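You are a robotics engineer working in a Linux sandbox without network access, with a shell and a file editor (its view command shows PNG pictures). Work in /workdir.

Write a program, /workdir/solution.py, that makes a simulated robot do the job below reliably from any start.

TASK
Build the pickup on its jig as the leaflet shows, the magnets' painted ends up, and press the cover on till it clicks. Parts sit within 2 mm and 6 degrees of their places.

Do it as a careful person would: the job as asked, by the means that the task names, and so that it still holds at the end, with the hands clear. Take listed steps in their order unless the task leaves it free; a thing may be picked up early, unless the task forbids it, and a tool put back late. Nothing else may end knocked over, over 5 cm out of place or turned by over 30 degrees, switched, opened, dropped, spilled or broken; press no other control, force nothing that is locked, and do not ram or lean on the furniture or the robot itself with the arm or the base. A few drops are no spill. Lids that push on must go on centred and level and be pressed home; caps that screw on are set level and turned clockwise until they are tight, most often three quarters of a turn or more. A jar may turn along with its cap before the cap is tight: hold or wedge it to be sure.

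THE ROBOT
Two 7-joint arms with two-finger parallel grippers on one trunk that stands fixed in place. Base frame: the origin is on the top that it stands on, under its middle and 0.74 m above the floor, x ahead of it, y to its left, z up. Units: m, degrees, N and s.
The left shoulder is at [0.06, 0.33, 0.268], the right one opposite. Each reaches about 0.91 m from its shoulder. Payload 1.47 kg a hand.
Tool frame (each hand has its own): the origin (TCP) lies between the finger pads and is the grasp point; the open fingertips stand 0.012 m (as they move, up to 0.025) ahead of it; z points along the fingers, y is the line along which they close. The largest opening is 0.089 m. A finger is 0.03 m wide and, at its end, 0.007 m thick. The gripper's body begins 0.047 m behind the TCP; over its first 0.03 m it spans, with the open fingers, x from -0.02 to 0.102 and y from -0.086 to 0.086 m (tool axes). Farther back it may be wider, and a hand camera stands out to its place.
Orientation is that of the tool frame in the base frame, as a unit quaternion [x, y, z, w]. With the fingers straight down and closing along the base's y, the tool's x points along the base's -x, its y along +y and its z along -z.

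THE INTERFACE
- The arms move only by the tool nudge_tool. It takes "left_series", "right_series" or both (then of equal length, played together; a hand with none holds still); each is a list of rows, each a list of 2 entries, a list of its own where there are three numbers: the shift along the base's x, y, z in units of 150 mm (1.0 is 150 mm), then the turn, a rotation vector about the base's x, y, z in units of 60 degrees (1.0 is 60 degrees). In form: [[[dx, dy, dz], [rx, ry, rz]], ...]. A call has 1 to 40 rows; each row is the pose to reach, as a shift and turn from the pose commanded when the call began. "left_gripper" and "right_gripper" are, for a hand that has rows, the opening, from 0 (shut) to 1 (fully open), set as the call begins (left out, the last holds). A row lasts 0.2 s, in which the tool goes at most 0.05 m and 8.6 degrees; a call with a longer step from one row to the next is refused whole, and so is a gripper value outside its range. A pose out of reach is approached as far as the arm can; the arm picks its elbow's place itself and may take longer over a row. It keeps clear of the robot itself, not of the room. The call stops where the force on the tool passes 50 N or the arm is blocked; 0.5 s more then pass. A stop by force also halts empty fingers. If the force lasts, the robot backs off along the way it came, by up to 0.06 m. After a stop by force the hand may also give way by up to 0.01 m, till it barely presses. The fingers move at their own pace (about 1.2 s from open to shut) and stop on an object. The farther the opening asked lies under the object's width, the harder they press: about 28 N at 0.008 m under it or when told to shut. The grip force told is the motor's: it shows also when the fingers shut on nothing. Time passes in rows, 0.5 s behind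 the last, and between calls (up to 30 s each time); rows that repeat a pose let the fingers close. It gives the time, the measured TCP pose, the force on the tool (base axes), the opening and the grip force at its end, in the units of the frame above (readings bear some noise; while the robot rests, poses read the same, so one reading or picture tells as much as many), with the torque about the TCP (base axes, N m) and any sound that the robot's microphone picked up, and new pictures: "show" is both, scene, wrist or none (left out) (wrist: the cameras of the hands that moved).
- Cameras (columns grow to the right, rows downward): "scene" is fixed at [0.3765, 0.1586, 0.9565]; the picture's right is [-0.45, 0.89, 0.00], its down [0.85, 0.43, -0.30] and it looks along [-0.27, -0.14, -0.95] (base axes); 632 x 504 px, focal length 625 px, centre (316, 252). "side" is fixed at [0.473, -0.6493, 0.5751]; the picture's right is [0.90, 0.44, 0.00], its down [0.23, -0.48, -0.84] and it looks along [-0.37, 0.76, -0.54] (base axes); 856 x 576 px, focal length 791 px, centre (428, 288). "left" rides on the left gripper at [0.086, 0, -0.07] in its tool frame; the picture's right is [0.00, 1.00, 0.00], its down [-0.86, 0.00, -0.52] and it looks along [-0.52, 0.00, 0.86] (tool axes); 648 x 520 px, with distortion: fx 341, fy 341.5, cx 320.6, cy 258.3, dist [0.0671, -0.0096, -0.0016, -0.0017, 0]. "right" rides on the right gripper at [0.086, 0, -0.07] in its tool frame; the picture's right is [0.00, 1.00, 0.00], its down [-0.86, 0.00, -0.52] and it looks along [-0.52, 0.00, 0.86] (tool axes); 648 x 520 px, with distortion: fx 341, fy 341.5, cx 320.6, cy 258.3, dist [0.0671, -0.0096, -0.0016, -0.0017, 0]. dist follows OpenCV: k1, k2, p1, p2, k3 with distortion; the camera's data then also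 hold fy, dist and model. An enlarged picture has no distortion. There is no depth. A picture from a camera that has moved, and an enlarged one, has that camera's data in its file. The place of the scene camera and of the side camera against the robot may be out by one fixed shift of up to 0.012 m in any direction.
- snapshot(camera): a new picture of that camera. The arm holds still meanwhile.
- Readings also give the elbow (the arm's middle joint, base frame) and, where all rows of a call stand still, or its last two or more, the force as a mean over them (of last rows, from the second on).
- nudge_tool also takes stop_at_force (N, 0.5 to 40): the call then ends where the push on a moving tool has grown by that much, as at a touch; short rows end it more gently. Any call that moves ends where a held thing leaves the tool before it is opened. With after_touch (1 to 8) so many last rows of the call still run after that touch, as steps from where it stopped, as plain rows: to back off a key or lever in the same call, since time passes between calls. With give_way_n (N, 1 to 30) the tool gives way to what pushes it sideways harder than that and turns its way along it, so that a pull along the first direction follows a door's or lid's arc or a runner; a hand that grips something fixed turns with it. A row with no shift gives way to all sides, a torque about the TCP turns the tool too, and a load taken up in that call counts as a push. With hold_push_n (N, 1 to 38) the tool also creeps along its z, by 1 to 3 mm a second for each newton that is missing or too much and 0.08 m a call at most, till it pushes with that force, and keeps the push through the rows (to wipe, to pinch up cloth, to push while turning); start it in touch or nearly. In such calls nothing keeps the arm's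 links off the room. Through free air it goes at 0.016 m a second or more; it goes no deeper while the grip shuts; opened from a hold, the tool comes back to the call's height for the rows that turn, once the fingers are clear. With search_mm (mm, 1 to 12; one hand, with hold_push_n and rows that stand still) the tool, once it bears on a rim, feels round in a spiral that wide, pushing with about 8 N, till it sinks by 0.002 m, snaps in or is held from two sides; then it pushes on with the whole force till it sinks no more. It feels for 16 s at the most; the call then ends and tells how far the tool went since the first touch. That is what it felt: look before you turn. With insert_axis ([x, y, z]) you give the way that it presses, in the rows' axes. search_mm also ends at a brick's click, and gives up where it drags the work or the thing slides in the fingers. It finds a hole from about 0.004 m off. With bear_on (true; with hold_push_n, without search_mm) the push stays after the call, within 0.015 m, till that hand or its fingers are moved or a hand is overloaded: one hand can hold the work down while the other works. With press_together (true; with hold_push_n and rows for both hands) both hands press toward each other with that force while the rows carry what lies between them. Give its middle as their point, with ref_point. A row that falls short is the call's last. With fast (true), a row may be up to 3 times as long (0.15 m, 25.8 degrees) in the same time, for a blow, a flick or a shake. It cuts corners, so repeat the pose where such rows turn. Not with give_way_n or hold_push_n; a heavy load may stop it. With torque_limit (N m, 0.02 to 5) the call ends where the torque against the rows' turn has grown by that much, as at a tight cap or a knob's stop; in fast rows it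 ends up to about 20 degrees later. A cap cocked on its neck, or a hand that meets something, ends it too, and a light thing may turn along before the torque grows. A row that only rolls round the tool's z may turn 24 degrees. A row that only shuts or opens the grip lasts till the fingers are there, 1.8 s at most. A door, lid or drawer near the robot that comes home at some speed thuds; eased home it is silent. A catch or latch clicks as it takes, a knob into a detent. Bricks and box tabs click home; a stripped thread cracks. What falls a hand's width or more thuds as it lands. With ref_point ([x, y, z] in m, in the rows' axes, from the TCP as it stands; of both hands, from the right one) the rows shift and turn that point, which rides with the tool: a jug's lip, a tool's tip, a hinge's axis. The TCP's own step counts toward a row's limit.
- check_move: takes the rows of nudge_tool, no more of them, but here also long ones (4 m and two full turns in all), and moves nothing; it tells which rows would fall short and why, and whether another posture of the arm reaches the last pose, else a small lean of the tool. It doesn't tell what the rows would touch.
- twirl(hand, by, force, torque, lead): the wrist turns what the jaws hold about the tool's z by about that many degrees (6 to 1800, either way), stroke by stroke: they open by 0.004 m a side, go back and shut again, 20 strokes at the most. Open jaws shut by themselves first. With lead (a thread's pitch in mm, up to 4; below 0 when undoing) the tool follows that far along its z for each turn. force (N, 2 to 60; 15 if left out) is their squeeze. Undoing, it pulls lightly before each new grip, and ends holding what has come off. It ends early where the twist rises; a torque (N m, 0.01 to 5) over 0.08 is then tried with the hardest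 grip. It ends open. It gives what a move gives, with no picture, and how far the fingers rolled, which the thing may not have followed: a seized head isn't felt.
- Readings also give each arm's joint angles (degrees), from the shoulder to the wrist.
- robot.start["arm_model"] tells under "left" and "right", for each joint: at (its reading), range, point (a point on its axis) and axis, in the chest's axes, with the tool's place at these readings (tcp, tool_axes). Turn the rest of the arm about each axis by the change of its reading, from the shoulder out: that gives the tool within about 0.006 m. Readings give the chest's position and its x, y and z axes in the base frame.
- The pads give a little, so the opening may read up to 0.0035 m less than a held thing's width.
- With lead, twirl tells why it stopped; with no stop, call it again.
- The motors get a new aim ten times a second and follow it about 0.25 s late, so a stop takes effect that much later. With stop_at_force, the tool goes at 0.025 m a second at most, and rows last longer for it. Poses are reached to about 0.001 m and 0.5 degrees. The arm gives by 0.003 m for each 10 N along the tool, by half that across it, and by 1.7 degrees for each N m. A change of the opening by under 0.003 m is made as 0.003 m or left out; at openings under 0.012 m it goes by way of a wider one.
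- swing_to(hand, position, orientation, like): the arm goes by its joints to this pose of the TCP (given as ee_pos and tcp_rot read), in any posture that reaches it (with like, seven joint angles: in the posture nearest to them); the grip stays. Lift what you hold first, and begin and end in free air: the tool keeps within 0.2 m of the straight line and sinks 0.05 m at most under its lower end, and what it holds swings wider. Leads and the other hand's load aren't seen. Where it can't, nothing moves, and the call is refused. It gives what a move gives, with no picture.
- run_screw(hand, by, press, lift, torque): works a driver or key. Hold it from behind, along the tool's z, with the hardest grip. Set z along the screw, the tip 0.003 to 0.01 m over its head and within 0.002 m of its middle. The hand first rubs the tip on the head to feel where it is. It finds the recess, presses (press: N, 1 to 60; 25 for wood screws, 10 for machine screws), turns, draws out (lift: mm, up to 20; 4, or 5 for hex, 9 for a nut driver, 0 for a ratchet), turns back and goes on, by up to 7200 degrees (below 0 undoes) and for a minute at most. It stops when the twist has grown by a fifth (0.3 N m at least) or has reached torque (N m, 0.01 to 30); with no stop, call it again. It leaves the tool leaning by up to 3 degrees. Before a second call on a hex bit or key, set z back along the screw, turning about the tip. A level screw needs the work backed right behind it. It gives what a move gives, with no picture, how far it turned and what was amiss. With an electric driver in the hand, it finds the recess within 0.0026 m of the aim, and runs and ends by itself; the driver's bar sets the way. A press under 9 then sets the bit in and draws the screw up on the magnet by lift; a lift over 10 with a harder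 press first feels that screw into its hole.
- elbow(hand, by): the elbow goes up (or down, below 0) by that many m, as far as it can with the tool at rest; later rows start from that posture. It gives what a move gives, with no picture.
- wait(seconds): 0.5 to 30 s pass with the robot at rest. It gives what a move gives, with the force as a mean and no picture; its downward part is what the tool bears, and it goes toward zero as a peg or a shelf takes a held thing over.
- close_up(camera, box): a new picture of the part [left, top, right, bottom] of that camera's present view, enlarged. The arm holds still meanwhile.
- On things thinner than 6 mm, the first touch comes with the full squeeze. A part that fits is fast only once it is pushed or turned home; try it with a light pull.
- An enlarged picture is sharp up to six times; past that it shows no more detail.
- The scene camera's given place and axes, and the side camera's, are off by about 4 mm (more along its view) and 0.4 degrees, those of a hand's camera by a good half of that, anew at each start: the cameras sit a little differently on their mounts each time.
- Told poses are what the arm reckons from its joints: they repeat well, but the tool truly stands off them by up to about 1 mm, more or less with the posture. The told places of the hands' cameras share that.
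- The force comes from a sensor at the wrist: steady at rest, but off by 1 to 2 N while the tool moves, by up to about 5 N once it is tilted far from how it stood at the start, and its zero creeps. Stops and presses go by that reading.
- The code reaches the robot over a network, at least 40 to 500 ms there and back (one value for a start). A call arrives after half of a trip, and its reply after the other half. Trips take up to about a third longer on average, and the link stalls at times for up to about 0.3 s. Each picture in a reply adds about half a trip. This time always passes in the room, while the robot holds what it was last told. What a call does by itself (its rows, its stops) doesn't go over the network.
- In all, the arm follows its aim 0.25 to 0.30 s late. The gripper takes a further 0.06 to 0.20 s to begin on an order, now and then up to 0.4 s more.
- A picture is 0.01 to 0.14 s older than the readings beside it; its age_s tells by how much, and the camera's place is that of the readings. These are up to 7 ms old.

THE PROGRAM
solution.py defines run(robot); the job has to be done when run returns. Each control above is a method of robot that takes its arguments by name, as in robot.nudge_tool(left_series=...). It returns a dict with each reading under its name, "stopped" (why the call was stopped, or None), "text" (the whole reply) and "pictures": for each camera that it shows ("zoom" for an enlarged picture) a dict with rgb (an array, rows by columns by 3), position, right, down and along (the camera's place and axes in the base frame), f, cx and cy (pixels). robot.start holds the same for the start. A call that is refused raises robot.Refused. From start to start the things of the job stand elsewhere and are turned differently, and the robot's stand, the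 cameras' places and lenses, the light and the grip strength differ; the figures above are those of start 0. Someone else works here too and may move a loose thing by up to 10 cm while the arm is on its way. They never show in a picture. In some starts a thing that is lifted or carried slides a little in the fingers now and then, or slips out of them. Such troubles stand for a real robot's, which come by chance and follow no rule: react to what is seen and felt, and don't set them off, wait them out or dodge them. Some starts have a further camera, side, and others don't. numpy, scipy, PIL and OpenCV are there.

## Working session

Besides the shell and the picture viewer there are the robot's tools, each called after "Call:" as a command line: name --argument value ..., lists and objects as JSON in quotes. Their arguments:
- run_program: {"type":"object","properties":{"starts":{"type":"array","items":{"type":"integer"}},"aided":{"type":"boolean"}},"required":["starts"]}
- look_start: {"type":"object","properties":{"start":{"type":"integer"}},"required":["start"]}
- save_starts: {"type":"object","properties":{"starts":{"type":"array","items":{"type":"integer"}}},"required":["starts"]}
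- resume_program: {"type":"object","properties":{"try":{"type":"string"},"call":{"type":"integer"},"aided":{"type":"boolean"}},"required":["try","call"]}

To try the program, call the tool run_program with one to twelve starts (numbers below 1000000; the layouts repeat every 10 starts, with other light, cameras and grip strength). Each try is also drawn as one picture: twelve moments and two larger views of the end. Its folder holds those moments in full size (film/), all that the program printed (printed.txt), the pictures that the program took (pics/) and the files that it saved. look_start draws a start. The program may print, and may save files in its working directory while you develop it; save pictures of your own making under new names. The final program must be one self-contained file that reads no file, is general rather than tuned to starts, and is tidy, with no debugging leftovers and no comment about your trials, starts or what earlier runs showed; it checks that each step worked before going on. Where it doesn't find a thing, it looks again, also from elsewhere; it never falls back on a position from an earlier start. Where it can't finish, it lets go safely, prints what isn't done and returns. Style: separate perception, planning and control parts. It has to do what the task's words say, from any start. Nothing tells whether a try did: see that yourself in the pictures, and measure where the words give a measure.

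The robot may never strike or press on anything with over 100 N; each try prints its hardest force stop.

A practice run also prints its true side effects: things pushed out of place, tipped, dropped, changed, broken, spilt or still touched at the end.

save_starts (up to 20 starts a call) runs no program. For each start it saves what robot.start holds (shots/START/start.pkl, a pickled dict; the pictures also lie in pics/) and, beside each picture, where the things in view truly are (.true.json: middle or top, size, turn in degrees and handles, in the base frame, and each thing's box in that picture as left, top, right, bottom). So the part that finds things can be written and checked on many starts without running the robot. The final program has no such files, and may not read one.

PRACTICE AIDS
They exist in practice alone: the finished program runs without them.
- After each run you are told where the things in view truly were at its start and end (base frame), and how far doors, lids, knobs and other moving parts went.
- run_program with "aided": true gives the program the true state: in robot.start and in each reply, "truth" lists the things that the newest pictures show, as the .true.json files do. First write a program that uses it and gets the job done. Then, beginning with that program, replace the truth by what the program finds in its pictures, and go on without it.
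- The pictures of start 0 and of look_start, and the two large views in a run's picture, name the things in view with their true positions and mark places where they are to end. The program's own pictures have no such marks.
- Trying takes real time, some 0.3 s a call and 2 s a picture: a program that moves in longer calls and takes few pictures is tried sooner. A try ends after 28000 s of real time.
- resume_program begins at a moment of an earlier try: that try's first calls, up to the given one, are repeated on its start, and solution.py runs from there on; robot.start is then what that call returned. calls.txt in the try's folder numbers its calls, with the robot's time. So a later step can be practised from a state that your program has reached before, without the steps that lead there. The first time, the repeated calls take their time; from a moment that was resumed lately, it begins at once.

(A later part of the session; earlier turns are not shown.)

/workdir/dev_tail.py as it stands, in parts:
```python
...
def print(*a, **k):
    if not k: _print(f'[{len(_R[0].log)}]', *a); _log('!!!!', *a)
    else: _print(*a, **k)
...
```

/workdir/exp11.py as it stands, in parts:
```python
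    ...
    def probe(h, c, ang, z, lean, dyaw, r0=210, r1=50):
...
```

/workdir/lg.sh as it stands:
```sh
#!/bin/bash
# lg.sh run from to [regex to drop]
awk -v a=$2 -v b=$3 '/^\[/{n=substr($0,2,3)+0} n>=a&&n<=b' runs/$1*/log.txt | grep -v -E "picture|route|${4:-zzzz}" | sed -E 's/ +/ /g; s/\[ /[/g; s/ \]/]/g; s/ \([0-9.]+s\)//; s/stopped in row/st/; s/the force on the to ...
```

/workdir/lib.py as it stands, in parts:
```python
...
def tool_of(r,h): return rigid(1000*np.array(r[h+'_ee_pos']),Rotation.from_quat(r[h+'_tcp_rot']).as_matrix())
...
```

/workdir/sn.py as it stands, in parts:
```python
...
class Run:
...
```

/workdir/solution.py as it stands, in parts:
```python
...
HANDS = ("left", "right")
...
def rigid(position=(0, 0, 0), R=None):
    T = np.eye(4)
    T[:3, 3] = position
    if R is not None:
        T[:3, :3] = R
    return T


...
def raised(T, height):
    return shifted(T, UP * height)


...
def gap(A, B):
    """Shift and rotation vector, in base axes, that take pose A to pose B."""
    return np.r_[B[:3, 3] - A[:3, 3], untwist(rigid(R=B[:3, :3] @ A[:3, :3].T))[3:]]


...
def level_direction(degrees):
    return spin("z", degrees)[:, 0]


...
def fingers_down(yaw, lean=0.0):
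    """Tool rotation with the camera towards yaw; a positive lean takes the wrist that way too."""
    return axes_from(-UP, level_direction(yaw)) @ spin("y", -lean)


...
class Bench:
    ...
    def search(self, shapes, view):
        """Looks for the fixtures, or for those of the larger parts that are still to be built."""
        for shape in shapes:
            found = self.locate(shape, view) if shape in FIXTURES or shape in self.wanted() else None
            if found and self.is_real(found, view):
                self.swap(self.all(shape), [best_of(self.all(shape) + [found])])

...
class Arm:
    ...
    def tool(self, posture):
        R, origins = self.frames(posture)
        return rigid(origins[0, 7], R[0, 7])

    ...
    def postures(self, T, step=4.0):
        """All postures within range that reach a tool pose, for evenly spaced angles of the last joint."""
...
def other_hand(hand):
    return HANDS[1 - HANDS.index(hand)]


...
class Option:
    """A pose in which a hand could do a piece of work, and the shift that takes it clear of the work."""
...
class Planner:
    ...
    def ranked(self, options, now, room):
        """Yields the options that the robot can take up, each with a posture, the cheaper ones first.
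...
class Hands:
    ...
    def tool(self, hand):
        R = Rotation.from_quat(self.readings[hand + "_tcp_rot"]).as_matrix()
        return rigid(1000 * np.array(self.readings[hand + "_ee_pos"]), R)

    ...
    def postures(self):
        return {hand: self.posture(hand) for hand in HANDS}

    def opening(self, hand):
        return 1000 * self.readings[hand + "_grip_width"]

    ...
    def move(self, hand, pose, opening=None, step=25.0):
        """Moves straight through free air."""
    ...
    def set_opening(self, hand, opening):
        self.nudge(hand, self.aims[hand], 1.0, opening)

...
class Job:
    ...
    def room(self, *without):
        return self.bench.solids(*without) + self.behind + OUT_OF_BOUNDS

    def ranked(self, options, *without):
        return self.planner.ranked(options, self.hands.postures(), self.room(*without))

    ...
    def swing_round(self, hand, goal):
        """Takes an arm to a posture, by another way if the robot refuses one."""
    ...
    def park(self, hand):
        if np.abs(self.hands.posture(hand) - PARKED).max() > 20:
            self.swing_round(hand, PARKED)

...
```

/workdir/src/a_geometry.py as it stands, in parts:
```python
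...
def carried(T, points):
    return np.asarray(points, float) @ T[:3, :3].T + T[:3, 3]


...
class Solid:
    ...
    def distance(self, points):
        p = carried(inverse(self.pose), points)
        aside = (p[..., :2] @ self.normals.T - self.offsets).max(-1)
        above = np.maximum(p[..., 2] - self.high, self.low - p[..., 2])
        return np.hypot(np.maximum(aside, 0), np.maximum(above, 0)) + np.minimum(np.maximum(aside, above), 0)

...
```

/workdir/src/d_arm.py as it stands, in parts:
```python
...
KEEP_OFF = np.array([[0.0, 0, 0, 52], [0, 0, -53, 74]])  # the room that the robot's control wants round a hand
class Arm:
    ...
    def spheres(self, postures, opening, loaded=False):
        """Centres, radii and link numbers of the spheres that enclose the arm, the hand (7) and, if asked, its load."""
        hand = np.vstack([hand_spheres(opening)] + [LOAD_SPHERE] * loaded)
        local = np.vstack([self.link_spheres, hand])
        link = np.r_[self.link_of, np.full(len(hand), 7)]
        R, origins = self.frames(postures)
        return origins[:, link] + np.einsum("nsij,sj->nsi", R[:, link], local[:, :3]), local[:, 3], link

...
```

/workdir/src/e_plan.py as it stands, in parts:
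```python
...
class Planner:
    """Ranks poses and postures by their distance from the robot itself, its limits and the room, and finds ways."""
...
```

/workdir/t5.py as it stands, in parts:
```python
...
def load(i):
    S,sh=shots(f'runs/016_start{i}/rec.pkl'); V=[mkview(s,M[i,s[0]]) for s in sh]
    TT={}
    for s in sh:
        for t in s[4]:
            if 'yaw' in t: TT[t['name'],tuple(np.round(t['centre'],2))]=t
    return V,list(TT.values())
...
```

Call:
run_program --starts '[0,1,2,3,5,6,8,14]' --aided true

```text
start 0: the program ran to its end; ended at 234 s after 157 calls; force stops 0; side effects: none; picture: runs/022_start0/film.png
truly, at the start (base frame, m): copper base plate middle [0.188, -0.175, 0.018], turned 92.0 degrees; wound bobbin middle [0.113, -0.235, 0.017], turned 162.0 degrees; blue-tipped pole magnet middle [0.219, -0.036, 0.01], turned 3.0 degrees; red-tipped pole magnet middle [0.166, 0.228, 0.011], turned -4.0 degrees; red-tipped pole magnet middle [0.165, 0.171, 0.011], turned 44.0 degrees; blue-tipped pole magnet middle [0.075, 0.136, 0.01], turned -132.0 degrees; blue-tipped pole magnet middle [0.123, 0.216, 0.02], turned -90.0 degrees; pickup cover middle [0.023, -0.14, 0.013], turned -77.0 degrees; pickup parts board middle [0.125, -0.178, 0.009], turned 92.0 degrees; pickup jig middle [0.133, -0.03, 0.019], turned 90.0 degrees; magnet rack middle [0.123, 0.18, 0.009], turned 90.0 degrees
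truly, at the end (base frame, m): copper base plate middle [0.137, -0.03, 0.028], turned 90.0 degrees; wound bobbin middle [0.113, -0.235, 0.017], turned 162.0 degrees; blue-tipped pole magnet middle [0.219, -0.036, 0.01], turned 3.0 degrees; red-tipped pole magnet middle [0.166, 0.228, 0.011], turned -4.0 degrees; red-tipped pole magnet middle [0.165, 0.171, 0.011], turned 44.0 degrees; blue-tipped pole magnet middle [0.075, 0.136, 0.01], turned -132.0 degrees; blue-tipped pole magnet middle [0.123, 0.216, 0.02], turned -90.0 degrees; pickup cover middle [0.023, -0.14, 0.013], turned -77.0 degrees
[57] bobbin: the fingers met something on their way down
[64] bobbin: the fingers met something on their way down
[80] bobbin: the fingers met something on their way down
[87] bobbin: the fingers met something on their way down
[102] bobbin: the fingers met something on their way down
[109] bobbin: the fingers met something on their way down
[124] bobbin: the fingers met something on their way down
[131] bobbin: the fingers met something on their way down
[145] bobbin: the fingers met something on their way down
[152] bobbin: the fingers met something on their way down
[152] Stopped: gave up on the bobbin. Not done: bobbin, red magnet in hole 3, red magnet in hole 4, blue magnet in hole 2, blue magnet in hole 5, blue magnet in hole 1, blue magnet in hole 6, cover.
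[157] real 396 cpu 33 sim 233.5

start 1: the program ran to its end; ended at 484 s after 321 calls; force stops 0; side effects: none; picture: runs/022_start1/film.png
truly, at the start (base frame, m): copper base plate middle [0.116, 0.02, 0.018], turned -88.0 degrees; wound bobbin middle [0.18, 0.022, 0.017], turned -88.0 degrees; blue-tipped pole magnet middle [0.103, -0.237, 0.01], turned -164.0 degrees; blue-tipped pole magnet middle [0.208, -0.401, 0.01], turned 106.0 degrees; red-tipped pole magnet middle [0.177, -0.344, 0.021], turned 90.0 degrees; red-tipped pole magnet middle [0.144, -0.406, 0.011], turned 37.0 degrees; blue-tipped pole magnet middle [0.215, -0.369, 0.01], turned -91.0 degrees; blue-tipped pole magnet middle [0.134, -0.431, 0.01], turned -4.0 degrees; pickup cover middle [0.24, 0.025, 0.016], turned -88.0 degrees; pickup leaflet middle [0.477, -0.176, 0.133], turned -76.0 degrees; red plug middle [0.219, -0.8, 0.006], turned 90.0 degrees; red patch lead middle [0.24, -0.717, 0.003]; red plug middle [0.259, -0.8, 0.006], turned 86.0 degrees; blue plug middle [0.301, -0.8, 0.006], turned 125.0 degrees; blue patch lead middle [0.321, -0.716, 0.003]; blue plug middle [0.341, -0.8, 0.006], turned 87.0 degrees
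truly, at the end (base frame, m): copper base plate middle [0.163, -0.17, 0.028], turned -90.0 degrees; wound bobbin middle [0.163, -0.17, 0.037], turned -90.0 degrees; blue-tipped pole magnet middle [0.167, -0.196, 0.039], turned 135.0 degrees; blue-tipped pole magnet middle [0.167, -0.144, 0.039], turned 166.0 degrees; red-tipped pole magnet middle [0.167, -0.165, 0.04], turned -14.0 degrees; red-tipped pole magnet middle [0.167, -0.175, 0.04], turned 144.0 degrees; blue-tipped pole magnet middle [0.167, -0.155, 0.039], turned -6.0 degrees; blue-tipped pole magnet middle [0.167, -0.186, 0.039], turned 78.0 degrees; pickup cover middle [0.167, -0.17, 0.039], turned -90.0 degrees
[47] base plate: the jig is not where it was
[104] red magnet in hole 3: the fingers met something on their way down
[321] real 808 cpu 81 sim 483.7

start 2: the program ran to its end; ended at 484 s after 182 calls; force stops 0; side effects: none; picture: runs/022_start2/film.png
truly, at the start (base frame, m): copper base plate middle [0.124, 0.197, 0.018], turned -90.0 degrees; wound bobbin middle [0.213, 0.226, 0.017], turned 74.0 degrees; blue-tipped pole magnet middle [0.109, -0.151, 0.01], turned 13.0 degrees; blue-tipped pole magnet middle [0.212, -0.156, 0.01], turned -39.0 degrees; red-tipped pole magnet middle [0.136, -0.121, 0.011], turned -144.0 degrees; red-tipped pole magnet middle [0.206, -0.209, 0.011], turned -61.0 degrees; blue-tipped pole magnet middle [0.177, -0.168, 0.02], turned 90.0 degrees; blue-tipped pole magnet middle [0.14, -0.169, 0.01], turned 1.0 degrees; pickup cover middle [0.299, 0.155, 0.013], turned -163.0 degrees; pickup leaflet middle [0.501, -0.013, 0.133], turned -95.0 degrees; magnet rack middle [0.177, -0.18, 0.009], turned -90.0 degrees; pickup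 parts board middle [0.187, 0.197, 0.009], turned -90.0 degrees; yellow patch lead middle [0.403, -0.516, 0.003]; blue patch lead middle [0.321, -0.516, 0.003]; pickup jig middle [0.167, 0.03, 0.019], turned -90.0 degrees; red patch lead middle [0.239, -0.517, 0.003]
truly, at the end (base frame, m): copper base plate middle [0.152, 0.038, 0.026], turned -86.0 degrees; wound bobbin middle [0.213, 0.226, 0.017], turned 74.0 degrees; blue-tipped pole magnet middle [0.109, -0.151, 0.01], turned 13.0 degrees; blue-tipped pole magnet middle [0.212, -0.156, 0.01], turned -39.0 degrees; red-tipped pole magnet middle [0.136, -0.121, 0.011], turned -144.0 degrees; red-tipped pole magnet middle [0.206, -0.209, 0.011], turned -61.0 degrees; blue-tipped pole magnet middle [0.177, -0.168, 0.02], turned 90.0 degrees; blue-tipped pole magnet middle [0.14, -0.169, 0.01], turned 1.0 degrees; pickup cover middle [0.299, 0.155, 0.013], turned -163.0 degrees
[50] base plate: the jig is not where it was
[70] base plate: it is not in its place
[82] base plate: no way of taking it
[96] base plate: no way of taking it
[110] base plate: no way of taking it
[124] base plate: no way of taking it
[138] base plate: no way of taking it
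[152] base plate: no way of taking it
[166] base plate: no way of taking it
[180] base plate: no way of taking it
[180] Stopped: gave up on the base plate. Not done: base plate, bobbin, red magnet in hole 3, red magnet in hole 4, blue magnet in hole 2, blue magnet in hole 5, blue magnet in hole 1, blue magnet in hole 6, cover.
[182] real 794 cpu 200 sim 483.8

start 3: the program ran to its end; ended at 448 s after 269 calls; force stops 0; side effects: none; picture: runs/022_start3/film.png
truly, at the start (base frame, m): copper base plate middle [0.114, 0.12, 0.018], turned -90.0 degrees; wound bobbin middle [0.171, 0.171, 0.017], turned 96.0 degrees; blue-tipped pole magnet middle [0.118, -0.195, 0.01], turned 172.0 degrees; blue-tipped pole magnet middle [0.227, -0.328, 0.01], turned 171.0 degrees; red-tipped pole magnet middle [0.209, -0.232, 0.011], turned -23.0 degrees; red-tipped pole magnet middle [0.177, -0.34, 0.021], turned 90.0 degrees; blue-tipped pole magnet middle [0.177, -0.268, 0.02], turned 90.0 degrees; blue-tipped pole magnet middle [0.177, -0.316, 0.02], turned 90.0 degrees; pickup cover middle [0.286, 0.097, 0.011], turned 84.0 degrees; pickup leaflet middle [0.502, -0.035, 0.133], turned -84.0 degrees; red plug middle [0.219, -0.7, 0.006], turned 90.0 degrees; red plug middle [0.259, -0.7, 0.006], turned 86.0 degrees; blue plug middle [0.301, -0.7, 0.006], turned 125.0 degrees; red patch lead middle [0.239, -0.617, 0.003]; blue plug middle [0.341, -0.7, 0.006], turned 87.0 degrees; blue patch lead middle [0.321, -0.616, 0.003]
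truly, at the end (base frame, m): copper base plate middle [0.163, -0.07, 0.028], turned -90.0 degrees; wound bobbin middle [0.163, -0.07, 0.037], turned -90.0 degrees; blue-tipped pole magnet middle [0.167, -0.055, 0.039], turned 135.0 degrees; blue-tipped pole magnet middle [0.167, -0.086, 0.039], turned 102.0 degrees; red-tipped pole magnet middle [0.167, -0.065, 0.04], turned -80.0 degrees; red-tipped pole magnet middle [0.167, -0.075, 0.04], turned -14.0 degrees; blue-tipped pole magnet middle [0.168, -0.044, 0.039], turned 174.0 degrees; blue-tipped pole magnet middle [0.167, -0.096, 0.039], turned -30.0 degrees; pickup cover middle [0.167, -0.07, 0.04], turned 90.0 degrees
[256] cover: no hand can press on it
[257] cover: no hand can press on it
[258] cover: no hand can press on it
[259] cover: no hand can press on it
[260] cover: no hand can press on it
[261] cover: no hand can press on it
[262] cover: no hand can press on it
[263] cover: no hand can press on it
[264] cover: no hand can press on it
[265] cover: no hand can press on it
[265] Stopped: gave up on the cover. Not done: cover.
[269] real 737 cpu 51 sim 447.8

start 5: the program ran to its end; ended at 437 s after 288 calls; force stops 0; side effects: pu pole4 is still touched; picture: runs/022_start5/film.png
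truly, at the start (base frame, m): copper base plate middle [0.116, 0.054, 0.018], turned -93.0 degrees; wound bobbin middle [0.18, 0.05, 0.017], turned -93.0 degrees; blue-tipped pole magnet middle [0.28, -0.29, 0.01], turned -118.0 degrees; blue-tipped pole magnet middle [0.153, -0.347, 0.01], turned 29.0 degrees; red-tipped pole magnet middle [0.214, -0.308, 0.011], turned 69.0 degrees; red-tipped pole magnet middle [0.215, -0.366, 0.011], turned -122.0 degrees; blue-tipped pole magnet middle [0.184, -0.318, 0.02], turned 89.0 degrees; blue-tipped pole magnet middle [0.139, -0.381, 0.01], turned 173.0 degrees; pickup cover middle [0.241, 0.047, 0.016], turned -93.0 degrees; pickup leaflet middle [0.462, -0.066, 0.133], turned -83.0 degrees; red plug middle [0.219, -0.75, 0.006], turned 90.0 degrees; red plug middle [0.259, -0.75, 0.006], turned 86.0 degrees; red patch lead middle [0.239, -0.667, 0.003]; blue plug middle [0.301, -0.75, 0.006], turned 125.0 degrees; blue patch lead middle [0.321, -0.666, 0.003]; blue plug middle [0.341, -0.75, 0.006], turned 87.0 degrees
truly, at the end (base frame, m): copper base plate middle [0.163, -0.12, 0.028], turned -90.0 degrees; wound bobbin middle [0.291, -0.079, 0.013], turned 47.0 degrees; blue-tipped pole magnet middle [0.167, -0.104, 0.039], turned -45.0 degrees; blue-tipped pole magnet middle [0.153, -0.347, 0.01], turned 29.0 degrees; red-tipped pole magnet middle [0.167, -0.125, 0.04], turned -10.0 degrees; red-tipped pole magnet middle [0.167, -0.114, 0.04], turned -48.0 degrees; blue-tipped pole magnet middle [0.061, 0.179, 0.817], turned 125.0 degrees; blue-tipped pole magnet middle [0.139, -0.381, 0.01], turned 173.0 degrees; pickup cover middle [0.241, 0.047, 0.016], turned -93.0 degrees
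[61] bobbin: no clear way for the right arm
[65] bobbin: no clear way for the right arm
[88] bobbin: no clear way for the right arm
[228] blue magnet in hole 5: the jig is not where it was
[249] blue magnet in hole 5: no clear way for the left arm
[253] blue magnet in hole 5: no clear way for the left arm
[257] blue magnet in hole 5: no clear way for the left arm
[261] blue magnet in hole 5: no clear way for the left arm
[265] blue magnet in hole 5: no clear way for the left arm
[269] blue magnet in hole 5: no clear way for the left arm
[273] blue magnet in hole 5: no clear way for the left arm
[277] blue magnet in hole 5: no clear way for the left arm
[281] blue magnet in hole 5: no clear way for the left arm
[281] Stopped: gave up on the blue magnet in hole 5. Not done: blue magnet in hole 5, blue magnet in hole 1, blue magnet in hole 6, cover.
[285] While clearing away: no clear way for the left arm
[288] real 730 cpu 53 sim 436.9

start 6: the program ran to its end; ended at 274 s after 154 calls; force stops 0; side effects: none; picture: runs/022_start6/film.png
truly, at the start (base frame, m): copper base plate middle [0.115, 0.2, 0.018], turned -100.0 degrees; wound bobbin middle [0.178, 0.189, 0.017], turned -100.0 degrees; blue-tipped pole magnet middle [0.236, -0.279, 0.01], turned -100.0 degrees; blue-tipped pole magnet middle [0.136, -0.214, 0.01], turned 140.0 degrees; red-tipped pole magnet middle [0.227, -0.163, 0.011], turned 157.0 degrees; red-tipped pole magnet middle [0.141, -0.169, 0.003], turned -90.0 degrees; blue-tipped pole magnet middle [0.219, -0.194, 0.01], turned 11.0 degrees; blue-tipped pole magnet middle [0.177, -0.216, 0.02], turned 90.0 degrees; pickup cover middle [0.28, 0.139, 0.014], turned 164.0 degrees; pickup leaflet middle [0.504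, 0.052, 0.133], turned -77.0 degrees; pickup jig middle [0.167, 0.03, 0.019], turned -90.0 degrees; pickup parts board middle [0.177, 0.189, 0.009], turned -100.0 degrees; magnet rack middle [0.177, -0.18, 0.009], turned -90.0 degrees; yellow patch lead middle [0.403, -0.516, 0.003]; blue patch lead middle [0.321, -0.516, 0.003]
truly, at the end (base frame, m): copper base plate middle [0.163, 0.03, 0.028], turned -90.0 degrees; wound bobbin middle [0.163, 0.031, 0.037], turned -90.0 degrees; blue-tipped pole magnet middle [0.236, -0.279, 0.01], turned -100.0 degrees; blue-tipped pole magnet middle [0.136, -0.214, 0.01], turned 140.0 degrees; red-tipped pole magnet middle [0.167, 0.035, 0.04], turned -165.0 degrees; red-tipped pole magnet middle [0.167, 0.025, 0.04], turned -123.0 degrees; blue-tipped pole magnet middle [0.219, -0.194, 0.01], turned 11.0 degrees; blue-tipped pole magnet middle [0.177, -0.216, 0.02], turned 90.0 degrees; pickup cover middle [0.28, 0.139, 0.014], turned 164.0 degrees
[125] red magnet in hole 4: the jig is not where it was
[143] red magnet in hole 4: no hand can press on it
[144] red magnet in hole 4: no hand can press on it
[145] red magnet in hole 4: no hand can press on it
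[146] red magnet in hole 4: no hand can press on it
[147] red magnet in hole 4: no hand can press on it
[148] red magnet in hole 4: no hand can press on it
[149] red magnet in hole 4: no hand can press on it
[150] red magnet in hole 4: no hand can press on it
[151] red magnet in hole 4: no hand can press on it
[151] Stopped: gave up on the red magnet in hole 4. Not done: red magnet in hole 4, blue magnet in hole 2, blue magnet in hole 5, blue magnet in hole 1, blue magnet in hole 6, cover.
[154] real 489 cpu 42 sim 273.5

start 8: the program ran to its end; ended at 511 s after 325 calls; force stops 0; side effects: none; picture: runs/022_start8/film.png
truly, at the start (base frame, m): copper base plate middle [0.106, 0.025, 0.018], turned -94.0 degrees; wound bobbin middle [0.17, 0.021, 0.017], turned -94.0 degrees; blue-tipped pole magnet middle [0.25, -0.333, 0.01], turned -125.0 degrees; blue-tipped pole magnet middle [0.177, -0.344, 0.02], turned -145.0 degrees; red-tipped pole magnet middle [0.209, -0.412, 0.011], turned 27.0 degrees; red-tipped pole magnet middle [0.222, -0.379, 0.011], turned 29.0 degrees; blue-tipped pole magnet middle [0.225, -0.327, 0.01], turned -35.0 degrees; blue-tipped pole magnet middle [0.137, -0.409, 0.01], turned -15.0 degrees; pickup cover middle [0.303, -0.074, 0.007], turned -62.0 degrees; pickup leaflet middle [0.496, -0.121, 0.133], turned -79.0 degrees; pickup parts board middle [0.169, 0.021, 0.009], turned -94.0 degrees; red plug middle [0.219, -0.8, 0.006], turned 90.0 degrees; red patch lead middle [0.239, -0.717, 0.003]; pickup jig middle [0.167, -0.17, 0.019], turned -90.0 degrees; red plug middle [0.259, -0.8, 0.006], turned 86.0 degrees; blue plug middle [0.301, -0.8, 0.006], turned 125.0 degrees
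truly, at the end (base frame, m): copper base plate middle [0.163, -0.17, 0.028], turned -90.0 degrees; wound bobbin middle [0.163, -0.17, 0.037], turned -90.0 degrees; blue-tipped pole magnet middle [0.167, -0.155, 0.039], turned -75.0 degrees; blue-tipped pole magnet middle [0.167, -0.144, 0.039], turned -169.0 degrees; red-tipped pole magnet middle [0.167, -0.175, 0.04], turned -47.0 degrees; red-tipped pole magnet middle [0.167, -0.165, 0.04], turned 21.0 degrees; blue-tipped pole magnet middle [0.167, -0.186, 0.039], turned -46.0 degrees; blue-tipped pole magnet middle [0.167, -0.196, 0.039], turned -29.0 degrees; pickup cover middle [0.167, -0.17, 0.039], turned -90.0 degrees
[325] real 844 cpu 55 sim 510.6

start 14: the program ran to its end; ended at 623 s after 362 calls; force stops 0; side effects: none; picture: runs/022_start14/film.png
truly, at the start (base frame, m): copper base plate middle [0.108, 0.179, 0.018], turned -92.0 degrees; wound bobbin middle [0.172, 0.177, 0.017], turned -92.0 degrees; blue-tipped pole magnet middle [0.082, 0.063, 0.01], turned 96.0 degrees; blue-tipped pole magnet middle [0.177, -0.192, 0.02], turned 90.0 degrees; red-tipped pole magnet middle [0.223, -0.13, 0.011], turned 86.0 degrees; red-tipped pole magnet middle [0.142, -0.16, 0.011], turned -116.0 degrees; blue-tipped pole magnet middle [0.212, -0.185, 0.01], turned 80.0 degrees; blue-tipped pole magnet middle [0.22, -0.225, 0.01], turned -120.0 degrees; pickup cover middle [0.284, 0.126, 0.007], turned -119.0 degrees; pickup leaflet middle [0.483, 0.055, 0.133], turned -94.0 degrees; magnet rack middle [0.177, -0.18, 0.009], turned -90.0 degrees; pickup parts board middle [0.171, 0.177, 0.009], turned -92.0 degrees; pickup jig middle [0.167, 0.03, 0.019], turned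 -90.0 degrees; yellow patch lead middle [0.403, -0.516, 0.003]; blue patch lead middle [0.321, -0.516, 0.003]
truly, at the end (base frame, m): copper base plate middle [0.163, 0.03, 0.028], turned -90.0 degrees; wound bobbin middle [0.163, 0.031, 0.037], turned -90.0 degrees; blue-tipped pole magnet middle [0.168, 0.004, 0.039], turned 115.0 degrees; blue-tipped pole magnet middle [0.167, 0.046, 0.039], turned 0.0 degrees; red-tipped pole magnet middle [0.167, 0.036, 0.04], turned 69.0 degrees; red-tipped pole magnet middle [0.167, 0.025, 0.04], turned -10.0 degrees; blue-tipped pole magnet middle [0.167, 0.056, 0.039], turned 63.0 degrees; blue-tipped pole magnet middle [0.167, 0.015, 0.039], turned -180.0 degrees; pickup cover middle [0.167, 0.031, 0.039], turned -90.0 degrees
[265] cover: the jig is not where it was
[283] cover: the jig is not where it was
[300] cover: the jig is not where it was
[318] cover: the jig is not where it was
[335] cover: the jig is not where it was
[362] real 974 cpu 98 sim 622.6
```

```bash
cd /workdir; ./lg.sh 022_start0 48 66 "^ <(rack|red|blue|jig|board|cover)|review"; echo; ./lg.sh 022_start2 28 70 "^ <(rack|red|blue|bobb|board|cover)|review|swing"
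```

```text
[48 86] sight_assembly True <jig [133.3 -29.7 1.3] y90 t0.3 s0.78/0.64 err[0.3 0.2 0.3] tt0>
[48 86] lift_of -0.10114395495363482
[48 86] build =========== done base plate
[48 86] plan_pick <opt left c138 [132.4 -245. 41.8] lean36 yaw162 g42 [62 46 15 72 19 85 -129]>
[49 88] nudge l [137.2 -38. 120.5] w 40.0 F [0.1 -0.1 0.] [76 10 5 123 -5 72 -6] 
[49 88] explore 4
[50 91] swing l [325.4 -263.6 357.5] w 40.0 F [0. 0.4 -0.2] [67 17 -5 82 13 59 -85] dq 3 
[51 93] swing l [132.4 -245.5 118.9] w 40.0 F [0.4 0. 0.1] [61 47 17 72 17 85 -128] dq 2 
[52 94] nudge l [132.6 -245.7 119.1] w 25.9 F [0.3 -0.2 0.1] [61 47 17 72 17 84 -128] 
 <board [126.3 -178. -0.] y93 t0.1 s0.92/0.43 err[1.3 0. -4.5] tt0>
 <bobbin [112.8 -238.7 9.2] y162 t0.3 s0.85/1.00 err[1. 0.1 -0.3] tt0>
[53 94] follow_up <opt left c138 [133. -245.3 41.8] lean36 yaw162 g42 [62 46 15 72 19 84 -129]>
[54 96] nudge l [132.4 -245.6 64.] w 25.9 F [0.4 0.1 0.5] [61 51 17 74 16 78 -130] 
[55 96] measure <bobbin [112.3 -238.9 9.9] y162 t0.3 s0.62/0.96 err[0.5 -0.1 0.4] tt0>
[55 96] follow_up <opt left c138 [132.6 -245.6 42.4] lean36 yaw162 g42 [62 46 15 72 19 84 -129]>
[56 97] nudge l [132.8 -245.6 62.9] w 25.9 F [0.4 -0.1 0.3] [61 51 17 74 16 78 -130] 
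[57 98] nudge l [132.8 -245.6 63.] w 25.9 F [0.4 0.1 0.6] [61 51 17 74 16 78 -130] stop_at_force=4 left hand out of reach, approached as far as the arm can: row 2 (row 2: the arm would meet 
[57 98] !!!! bobbin: the fingers met something on their way down
[57 98] plan_pick <opt left c158 [136.3 -246.8 41.] lean45 yaw162 g70 [58 54 19 62 20 93 -128]>
[58 100] nudge l [133. -244.8 119.] w 25.9 F [0.3 -0.2 0.] [60 46 18 72 16 84 -128] 
[59 101] nudge l [136.6 -246.9 117.9] w 25.9 F [0.5 0.2 0.2] [58 55 20 62 19 93 -128] 
 <board [126.3 -178. -0.] y93 t0.1 s0.92/0.43 err[1.3 0. -4.5] tt0>
 <bobbin [112.7 -238.8 9.2] y162 t0.3 s0.85/1.00 err[0.9 0. -0.3] tt0>
[60 101] follow_up <opt left c158 [136.6 -246.7 40.3] lean45 yaw162 g70 [58 54 19 62 20 93 -128]>
[61 103] nudge l [136.8 -246.9 61.5] w 25.9 F [0.3 -0.4 0.3] [58 59 20 63 18 88 -130] 
[62 103] measure <bobbin [112.7 -239. 9.5] y162 t0.3 s0.86/0.96 err[0.9 -0.2 -0.] tt0>
[62 103] follow_up <opt left c158 [136.7 -246.8 40.6] lean45 yaw162 g70 [58 54 19 62 20 93 -129]>
[63 104] nudge l [136.6 -246.6 58.8] w 25.9 F [0.3 0.4 0.3] [58 60 20 63 18 88 -130] 
[64 105] nudge l [136.7 -247. 58.] w 25.9 F [0.1 0.1 0.3] [58 60 20 63 18 88 -130] stop_at_force=4 left hand out of reach, approached as far as the arm can: row 3 (row 3: the arm would meet 
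[64 105] !!!! bobbin: the fingers met something on their way down
[64 105] plan_pick <opt right c184 [133. -245.6 42.] lean36 yaw162 g42 [45 3 -39 154 -161 -59 9]>
[65 107] nudge l [136. -246.4 118.2] w 25.9 F [0.3 0.2 0.3] [58 54 19 63 20 92 -128] 
[65 107] explore 3
[66 109] swing l [141.8 -168.4 422.8] w 25.9 F [0.2 -0.1 -0.2] [71 23 11 53 3 114 -104] dq 3 

[28 61] nudge r [124.6 200.8 60.7] w 39.6 F [0.3 -0.2 -0.2] [119 26 -36 123 34 28 149] 
[29 64] nudge r [125.6 201.8 42.2] w 39.6 F [0.3 0. -0.1] [117 28 -34 123 36 26 147] stop_at_force=4 
[30 66] nudge r [125.6 201.7 42.3] w 30.0 F [0.2 -0.1 0.2] [117 28 -34 123 36 26 147] 
[31 67] nudge r [125.2 201.1 64.] w 30.0 F [0.3 -0.3 -0.6] [120 25 -36 123 33 28 150] 
[32 69] nudge r [125.1 201.8 120.8] w 30.0 F [0. -0.4 -0.3] [124 18 -43 122 23 34 157] 
[34 72] nudge r [167.4 34. 120.7] w 30.0 F [-0.2 -0.3 -0.7] [98 -16 -27 155 -7 28 167] 
[35 72] sight_assembly True <jig [167.8 34.5 1.1] y-90 t0.2 s0.68/0.70 err[0.8 4.4 0.1] tt0>
[36 73] nudge r [164.3 38.5 70.] w 30.0 F [0. -0.3 -0.5] [102 -5 -30 156 4 16 159] 
[37 73] sight_assembly True <jig [167.7 34.6 1.4] y-90 t0.3 s0.58/0.44 err[0.8 4.5 0.4] tt0>
[37 73] find_held <base p [168.3 34.6 45.2] y-90 t0.6 s0.88/0.69 err[0.3 1.6 1.] tt0> moved [0. -0. -0.1 -0.6 -0.1 -0.]
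[38 75] nudge r [164.2 38.6 70.2] w 30.0 F [0.3 0. -0.6] [102 -5 -29 157 4 16 160] 
[39 76] nudge r [163.1 38.5 67.8] w 30.0 F [0. -0.3 -0.2] [102 -4 -29 156 4 16 159] 
[40 77] nudge r [163.3 38.3 63.] w 30.0 F [0.4 -0.2 0.4] [103 -3 -29 156 6 15 158] stop_at_force=4 st 5 (right hand): touch
[40 77] insert search=False lift 9.4
[41 78] nudge r [163.4 38. 68.8] w 30.0 F [-0.2 -0.1 -0.3] [102 -4 -29 157 4 16 160] 
[42 79] nudge r [163.4 38.2 70.8] w 30.0 F [0.5 -0.3 -0.2] [102 -5 -29 156 3 16 160] 
[43 79] sight_assembly True <jig [167.7 34.4 1.3] y-90 t0.3 s0.62/0.44 err[0.7 4.3 0.3] tt0>
[43 79] find_held <base p [167.6 34.2 46.1] y-90 t0.2 s0.89/0.68 err[0.6 1.2 0.9] tt0> moved [0. -0. -0.1 0. 0.1 0.1]
[44 81] nudge r [163.4 38.5 69.6] w 30.0 F [0. -0.2 -0.3] [102 -5 -28 157 3 15 160] 
[45 82] nudge r [164.2 38.1 67.8] w 30.0 F [0.3 -0.3 0.] [102 -4 -29 157 5 15 158] 
[46 83] nudge r [162.9 38. 63.] w 30.0 F [0.4 -0.5 -0.1] [102 -3 -29 157 7 14 157] stop_at_force=4 st 4 (right hand): touch
[47 100] nudge r [161.1 42.6 57.9] w 30.0 F [0.3 1.2 6.4] [101 -1 -26 156 14 13 148] search_mm=3 the right tool went since the first touch: [-0.0022, 0.0036, -0.005]
[47 100] insert search=True lift 4.4
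[48 102] nudge r [161.1 42.1 57.8] w 39.9 F [0.1 0.1 -0.3] [101 -1 -26 156 14 13 148] 
[49 104] nudge r [160.9 41.3 80.4] w 39.9 F [0.1 -0.4 -0.1] [98 -7 -24 157 4 17 157] 
[50 104] sight_assembly False <jig [167.7 34.4 1.3] y-90 t0.3 s0.00/0.44 err[0.7 4.3 0.3] tt0>
[50 104] !!!! base plate: the jig is not where it was
[51 105] nudge r [161.2 40.5 119.4] w 39.9 F [0.3 -0.2 0.1] [94 -14 -21 155 -3 26 162] 
[51 105] explore 5
 <jig [166.6 29.5 1.6] y-90 t0.1 s0.79/1.00 err[-0.4 -0.4 0.6] tt0>
 <board [186.3 195.2 -0.] y90 t0.1 s0.92/0.96 err[-0.7 -1.8 -4.5] tt0>
 <base p [155.8 37.5 29.9] y-86 t24.0 s0.99/0.66 err[-0.2 -0.8 3.] tt21>
 <bobbin [208.9 225.2 4.6] y75 t1.5 s0.79/0.59 err[-0.2 -2.1 -5.] tt0>
 <cover [298.4 154. 6.6] y17 t10.2 s0.81/1.00 err[0.6 -1.4 0.5] tt9>
 <jig [166.5 29.6 -0.] y-90 t0.1 s0.90/0.88 err[-0.5 -0.3 -1.] tt0>
 <rack [177.2 -181.2 -0.] y90 t0.0 s0.97/0.84>
 <board [185.7 196.9 0.] y90 t0.0 s0.94/0.65 err[-1.3 -0.1 -4.5] tt0>
 <base p [155.1 37.2 30.8] y-86 t24.2 s0.95/1.00 err[-0.8 -1.2 3.9] tt21>
 <bobbin [208.4 228.7 3.] y75 t5.6 s0.78/0.60 err[-1.4 1.9 -6.1] tt0>
 <cover [297.4 154.4 7.9] y17 t9.8 s0.83/1.00 err[-0.4 -0.4 1.8] tt9>
 <red ma [206. -209.5 -0.] y90 t0.0 s0.93/1.00 err[0. -0.5 -0.] tt0>
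 <red ma [136. -121.6 -0.] y90 t0.0 s1.00/1.00 err[0. -0.6 -0.] tt0>
 <blue m [177.2 -168.4 10.] y90 t0.0 s0.98/0.72 err[0.2 -0.4 -0.5] tt0>
 <blue m [108.9 -152. -0.] y90 t0.0 s1.00/1.00 err[-0.1 -1. -0.5] tt0>
 <blue m [140.1 -169.8 -0.] y90 t0.0 s0.93/1.00 err[0.1 -0.8 -0.5] tt0>
 <blue m [212.2 -156.5 -0.] y90 t0.0 s1.00/1.00 err[0.2 -0.5 -0.5] tt0>
 <rack [177.8 -176.3 -0.] y90 t0.1 s0.99/0.98>
 <red ma [136.8 -117.2 -0.] y90 t0.0 s1.00/1.00 err[0.8 3.8 -0.] tt0>
 <red ma [206.9 -205.7 0.] y90 t0.0 s0.80/1.00 err[0.9 3.3 0.] tt0>
 <blue m [177.8 -164.5 10.] y90 t0.0 s0.94/0.72 err[0.8 3.5 -0.5] tt0>
 <blue m [213. -152.2 -0.] y90 t0.0 s1.00/1.00 err[1. 3.8 -0.5] tt0>
 <blue m [109.5 -147.1 -0.] y90 t0.0 s1.00/1.00 err[0.5 3.9 -0.5] tt0>
 <blue m [140.5 -165.2 -0.] y90 t0.0 s0.92/1.00 err[0.5 3.8 -0.5] tt0>
[69 155] nudge r [167.1 33.4 121.2] w 39.9 F [0.2 -0.1 -0.2] [98 -16 -27 155 -7 28 167] 
[70 155] sight_assembly True <jig [167.9 30.6 1.1] y-90 t0.3 s0.83/0.64 err[0.8 0.5 0.1] tt0>
[70 155] lift_of None
[70 155] !!!! base plate: it is not in its place
```

```bash
cd /workdir; grep -h "true_mount" runs/022_start*/log.txt | cut -c1-90; grep -n true_mount runs/022_start2/log.txt; python3 - <<'E'
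exec(open('sn.py').read().split("if __name__")[0])
R=Run('022_start0'); P=Planner(R.S)
for k,(n,kw,r) in enumerate(R.L,1):
    if isinstance(r,dict) and 'reach' in r['text']:
        h='left' if 'left_series' in kw else 'right'; T=tool_of(r,h); c=carried(T,KEEP_OFF[:,:3]); q=np.array(r[h+'_joint angles'])
        cc,rad,link=P.arms[h].spheres(q,26.); col=P.columns[1]; d=col.distance(cc[0])-rad; d[link<3]=999
        print(k,h,T[:3,3],'ko',[(col.distance(c)-KEEP_OFF[:,3]).round(1) for col in P.columns][1],'nearest',link[d.argmin()],d.min().round(1),cc[0,d.argmin()].round(),[l for l in r['text'].split('\n') if 'reach' in l][0][60:200])
E
```

```text
[  7    12] true_mount [ 1.4 -0.8 -0.5  0.2 -0.1 -0. ] (0.4s)
[ 16    26] true_mount [ 2.4  0.4 -3.  -0.4 -0.1  0.1] (0.3s)
[  8    12] true_mount [-2.7 -0.2  1.6  0.2 -0.1  0.1] (0.4s)
[ 15    23] true_mount [-0.2  0.1  1.1 -0.2 -0.1  0. ] (0.4s)
[  7    13] true_mount [ 2.3  1.5 -2.9  0.2 -0.1  0.2] (0.4s)
[ 16    29] true_mount [-0.5 -1.3 -0.3 -0.2 -0.1  0. ] (0.4s)
[  7    11] true_mount [-1.6  1.9  1.3  0.2 -0.2 -0. ] (0.3s)
[ 16    25] true_mount [-0.8 -1.9  3.8 -0.2 -0.1 -0.3] (0.4s)
[  8    14] true_mount [ 0.1  0.7  1.5  0.2 -0.1  0.1] (0.4s)
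[ 15    28] true_mount [ 0.9 -1.8 -0.5  0.  -0.1  0. ] (0.3s)
[  8    15] true_mount [-1.7 -0.8 -0.6  0.3 -0.2 -0. ] (0.5s)
[ 15    28] true_mount [ 0.1  1.1 -0.4  0.  -0.1 -0.5] (0.5s)
[  7    11] true_mount [-4.   0.7  2.3  0.  -0.2  0.3] (0.3s)
[ 16    26] true_mount [-3.8 -0.8  4.6 -0.1 -0.2 -0.1] (0.3s)
[  8    15] true_mount [ 0.3 -1.   0.1 -0.1 -0.2  0. ] (0.3s)
[ 15    28] true_mount [ 0.1 -0.3  1.3 -0.  -0.1 -0.2] (0.6s)
10:[  7    11] true_mount [-1.6  1.9  1.3  0.2 -0.2 -0. ] (0.3s)
23:[ 16    25] true_mount [-0.8 -1.9  3.8 -0.2 -0.1 -0.3] (0.4s)
57 left [ 132.8 -245.6   63. ] ko [13.8  6.6] nearest 7 28.1 [ 140. -287.   89.] w 2 (row 2: the arm would meet the robot's body; short by 0.004 m and 0.0 degrees)
64 left [ 136.7 -247.    58. ] ko [15.2 13.1] nearest 7 33.7 [ 147. -289.   81.] w 3 (row 3: the arm would meet the robot's body; short by 0.005 m and 0.0 degrees)
80 right [ 132.7 -245.8   61.9] ko [13.5  6.7] nearest 7 27.9 [ 140. -287.   89.] ow 2 (row 2: the arm would meet the robot's body; short by 0.004 m and 0.0 degrees)
87 right [ 132.6 -245.9   62.4] ko [13.4  6.6] nearest 7 27.9 [ 140. -287.   89.] ow 2 (row 2: the arm would meet the robot's body; short by 0.003 m and 0.0 degrees)
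102 left [ 136.5 -246.4   58.6] ko [15.5 13.2] nearest 7 33.9 [ 148. -289.   82.] w 3 (row 3: the arm would meet the robot's body; short by 0.005 m and 0.0 degrees)
109 left [ 132.7 -245.4   63. ] ko [13.9  6.8] nearest 7 27.5 [ 139. -287.   90.] w 2 (row 2: the arm would meet the robot's body; short by 0.003 m and 0.0 degrees)
124 right [ 132.7 -244.9   61.7] ko [14.2  7.2] nearest 7 28.3 [ 140. -286.   88.] ow 2 (row 2: the arm would meet the robot's body; short by 0.004 m and 0.0 degrees)
131 right [ 131.9 -246.1   62.7] ko [12.8  5.8] nearest 7 27.0 [ 139. -287.   89.] ow 2 (row 2: the arm would meet the robot's body; short by 0.004 m and 0.0 degrees)
145 left [ 137.  -247.    59.1] ko [15.3 13.3] nearest 7 33.7 [ 148. -290.   82.] w 2 (row 2: the arm would meet the robot's body; short by 0.003 m and 0.0 degrees)
152 left [ 136.3 -247.2   59.4] ko [14.7 12.9] nearest 7 34.0 [ 148. -290.   82.] w 3 (row 3: the arm would meet the robot's body; short by 0.005 m and 0.0 degrees)
```

```bash
cd /workdir; grep -l check_move *.py; cat exp11.py | head -50; grep -l check_move runs/*/calls.txt
```

```text
exp1.py
exp11.py
exp4.py
t15.py

import re, pickle
def run(robot):
    J = Job(robot); H = J.hands; out = []
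    for hand in HANDS:
        t = H.tool(hand); H.move(hand, raised(t, max(380 - t[2, 3], 0)))
    def probe(h, c, ang, z, lean, dyaw, r0=210, r1=50):
        d = level_direction(ang)
        R = rigid(R=spin('z', ang) @ spin('y', lean) @ spin('z', -ang))[:3, :3] @ fingers_down(ang + dyaw)
        radii = np.arange(r0, r1, -6.0)
        poses = [rigid(np.r_[c, z] + d * r, R) for r in radii]
        first = gap(H.aims[h], raised(poses[0], 30))
        ways = [first * s for s in (0.25, 0.5, 0.75, 1)] + [gap(H.aims[h], p) for p in poses]
        rows = (np.array(ways) / np.repeat([150, 60], 3)).reshape(-1, 2, 3).tolist()
        t = robot.check_move(**{h + '_series': rows})['text']
        m = re.search(r'\(row (\d+): ([^;]*);', t)
        k = int(m.group(1)) - 5 if m else None
        out.append((h, c, ang, z, lean, dyaw, None if k is None else (radii[k] if k >= 0 else -1), m and m.group(2), R))
    def go(h, p, yaw):
        o = next(J.planner.ranked([Option(h, rigid(p, fingers_down(yaw)), 0)], H.postures(), 13, 13, []))
        J.park(other_hand(h)); J.swing_round(h, o.posture); H.set_opening(h, 13)
    for ang, dyaws in ((0, (0, 60, -90)), (45, (0, -90)), (90, (-45, -90))):
        go('left', np.r_[60, -330, 170] + level_direction(ang) * 215, ang - 30)
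        for z in (45, 75, 105, 140):
            for lean in (0, 15, 30):
                for dy in dyaws:
                    probe('left', (60, -330), ang, z, lean, dy)
    for ang, dyaws in ((0, (0, 90)), (40, (0, 90))):
        go('left', np.r_[0, 0, 170] + level_direction(ang) * 215, ang + 30)
        for z in (45, 75, 120):
            for lean in (0, 15, 30):
                for dy in dyaws:
                    probe('left', (0, 0), ang, z, lean, dy, 200, 50)
    pickle.dump(out, open('probe.pkl', 'wb'))
runs/003_start4/calls.txt
runs/006_start1/calls.txt
runs/020_start2/calls.txt
```

```bash
cd /workdir; python3 - <<'E'
import pickle,collections
D=pickle.load(open('runs/020_start2/probe.pkl','rb'))
T=collections.defaultdict(list)
for h,c,ang,z,lean,dy,r,why,R in D: T[c,ang,dy,lean].append((z,r))
for k,v in T.items(): print(k,' '.join(f'{z}:{r and int(r)}' for z,r in v))
print(collections.Counter(d[7] for d in D))
E
```

```text
((60, -330), 0, 0, 0) 45:126 75:126 105:114 140:120
((60, -330), 0, 60, 0) 45:132 75:120 105:114 140:114
((60, -330), 0, -90, 0) 45:138 75:126 105:126 140:114
((60, -330), 0, 0, 15) 45:102 75:102 105:102 140:-1
((60, -330), 0, 60, 15) 45:108 75:-1 105:-1 140:-1
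((60, -330), 0, -90, 15) 45:114 75:114 105:114 140:-1
((60, -330), 0, 0, 30) 45:-1 75:-1 105:-1 140:-1
((60, -330), 0, 60, 30) 45:-1 75:-1 105:-1 140:-1
((60, -330), 0, -90, 30) 45:-1 75:-1 105:-1 140:-1
((60, -330), 45, 0, 0) 45:120 75:120 105:120 140:126
((60, -330), 45, -90, 0) 45:132 75:120 105:126 140:120
((60, -330), 45, 0, 15) 45:96 75:96 105:96 140:96
((60, -330), 45, -90, 15) 45:108 75:108 105:108 140:108
((60, -330), 45, 0, 30) 45:96 75:102 105:96 140:90
((60, -330), 45, -90, 30) 45:102 75:102 105:96 140:90
((60, -330), 90, -45, 0) 45:108 75:108 105:108 140:108
((60, -330), 90, -90, 0) 45:120 75:120 105:120 140:120
((60, -330), 90, -45, 15) 45:90 75:84 105:90 140:90
((60, -330), 90, -90, 15) 45:108 75:108 105:108 140:108
((60, -330), 90, -45, 30) 45:90 75:90 105:90 140:90
((60, -330), 90, -90, 30) 45:90 75:90 105:90 140:96
((0, 0), 0, 0, 0) 45:62 75:62 120:None
((0, 0), 0, 90, 0) 45:86 75:68 120:56
((0, 0), 0, 0, 15) 45:68 75:None 120:None
((0, 0), 0, 90, 15) 45:74 75:None 120:None
((0, 0), 0, 0, 30) 45:74 75:56 120:None
((0, 0), 0, 90, 30) 45:74 75:56 120:None
((0, 0), 40, 0, 0) 45:62 75:62 120:None
((0, 0), 40, 90, 0) 45:188 75:68 120:62
((0, 0), 40, 0, 15) 45:68 75:None 120:None
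((0, 0), 40, 90, 15) 45:74 75:56 120:None
((0, 0), 40, 0, 30) 45:74 75:56 120:None
((0, 0), 40, 90, 30) 45:74 75:56 120:None
Counter({"the arm would meet the robot's body": 66, 'the arm would meet the other arm': 24, 'the arm is stretched': 17, None: 13})
```

```bash
cd /workdir; cat > exp12.py <<'E'

import re, pickle
def run(robot):
    J = Job(robot); H = J.hands; out = []; rng = np.random.default_rng(int(abs(robot.start['left_ee_pos'][0])*1e4))
    J.behind = []
    for hand in HANDS:
        t = H.tool(hand); H.move(hand, raised(t, max(380 - t[2, 3], 0)))
    def probe(h, c, ang, z, lean, yaw):
        d = level_direction(ang); R = fingers_down(yaw, lean)
        radii = np.arange(172, 68, -3.0)
        poses = [rigid(np.r_[c, z] + d * r, R) for r in radii]
        first = gap(H.aims[h], raised(poses[0], 30))
        ways = [first * s for s in (0.25, 0.5, 0.75, 1)] + [gap(H.aims[h], p) for p in poses]
        rows = (np.array(ways) / np.repeat([150, 60], 3)).reshape(-1, 2, 3).tolist()
        t = robot.check_move(**{h + '_series': rows})['text']
        m = re.search(r'\(row (\d+): ([^;]*);', t)
        k = int(m.group(1)) - 5 if m else None
        out.append((h, c, ang, z, lean, yaw, H.opening(h), None if k is None else (radii[k] if k >= 0 else -1), m and m.group(2)))
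    def go(h, p, yaw, opening):
        o = next(J.planner.ranked([Option(h, rigid(p, fingers_down(yaw)), 0, (13, 13))], H.postures(), J.room()), None)
        if o is None: return False
        J.park(other_hand(h)); J.swing_round(h, o.posture); H.set_opening(h, opening); return True
    for h, c, angs in (('left', (60, -330), (10, 50, 90, 125)), ('right', (60, -330), (-25, 30))):
        for ang in angs:
            for yaw0 in (0, 120, 240):
                try:
                    if not go(h, np.r_[c, 170] + level_direction(ang) * 200, yaw0, rng.choice([13, 13, 27, 40, 78])): continue
                except Trouble as e: print(e); continue
                n = 0
                while n < 11:
                    yaw, lean = yaw0 + rng.uniform(-60, 60), rng.choice([0, 12, 24, 36, 45]) * rng.choice([-1, 1])
                    if lean * np.cos(np.radians(yaw - ang)) < -5: continue
                    probe(h, c, ang + rng.uniform(-20, 20), rng.uniform(25, 70), lean, yaw); n += 1
    pickle.dump(out, open('probe.pkl', 'wb'))
E
cat src/*.py exp12.py > solution.py
```

```text
(no output)
```

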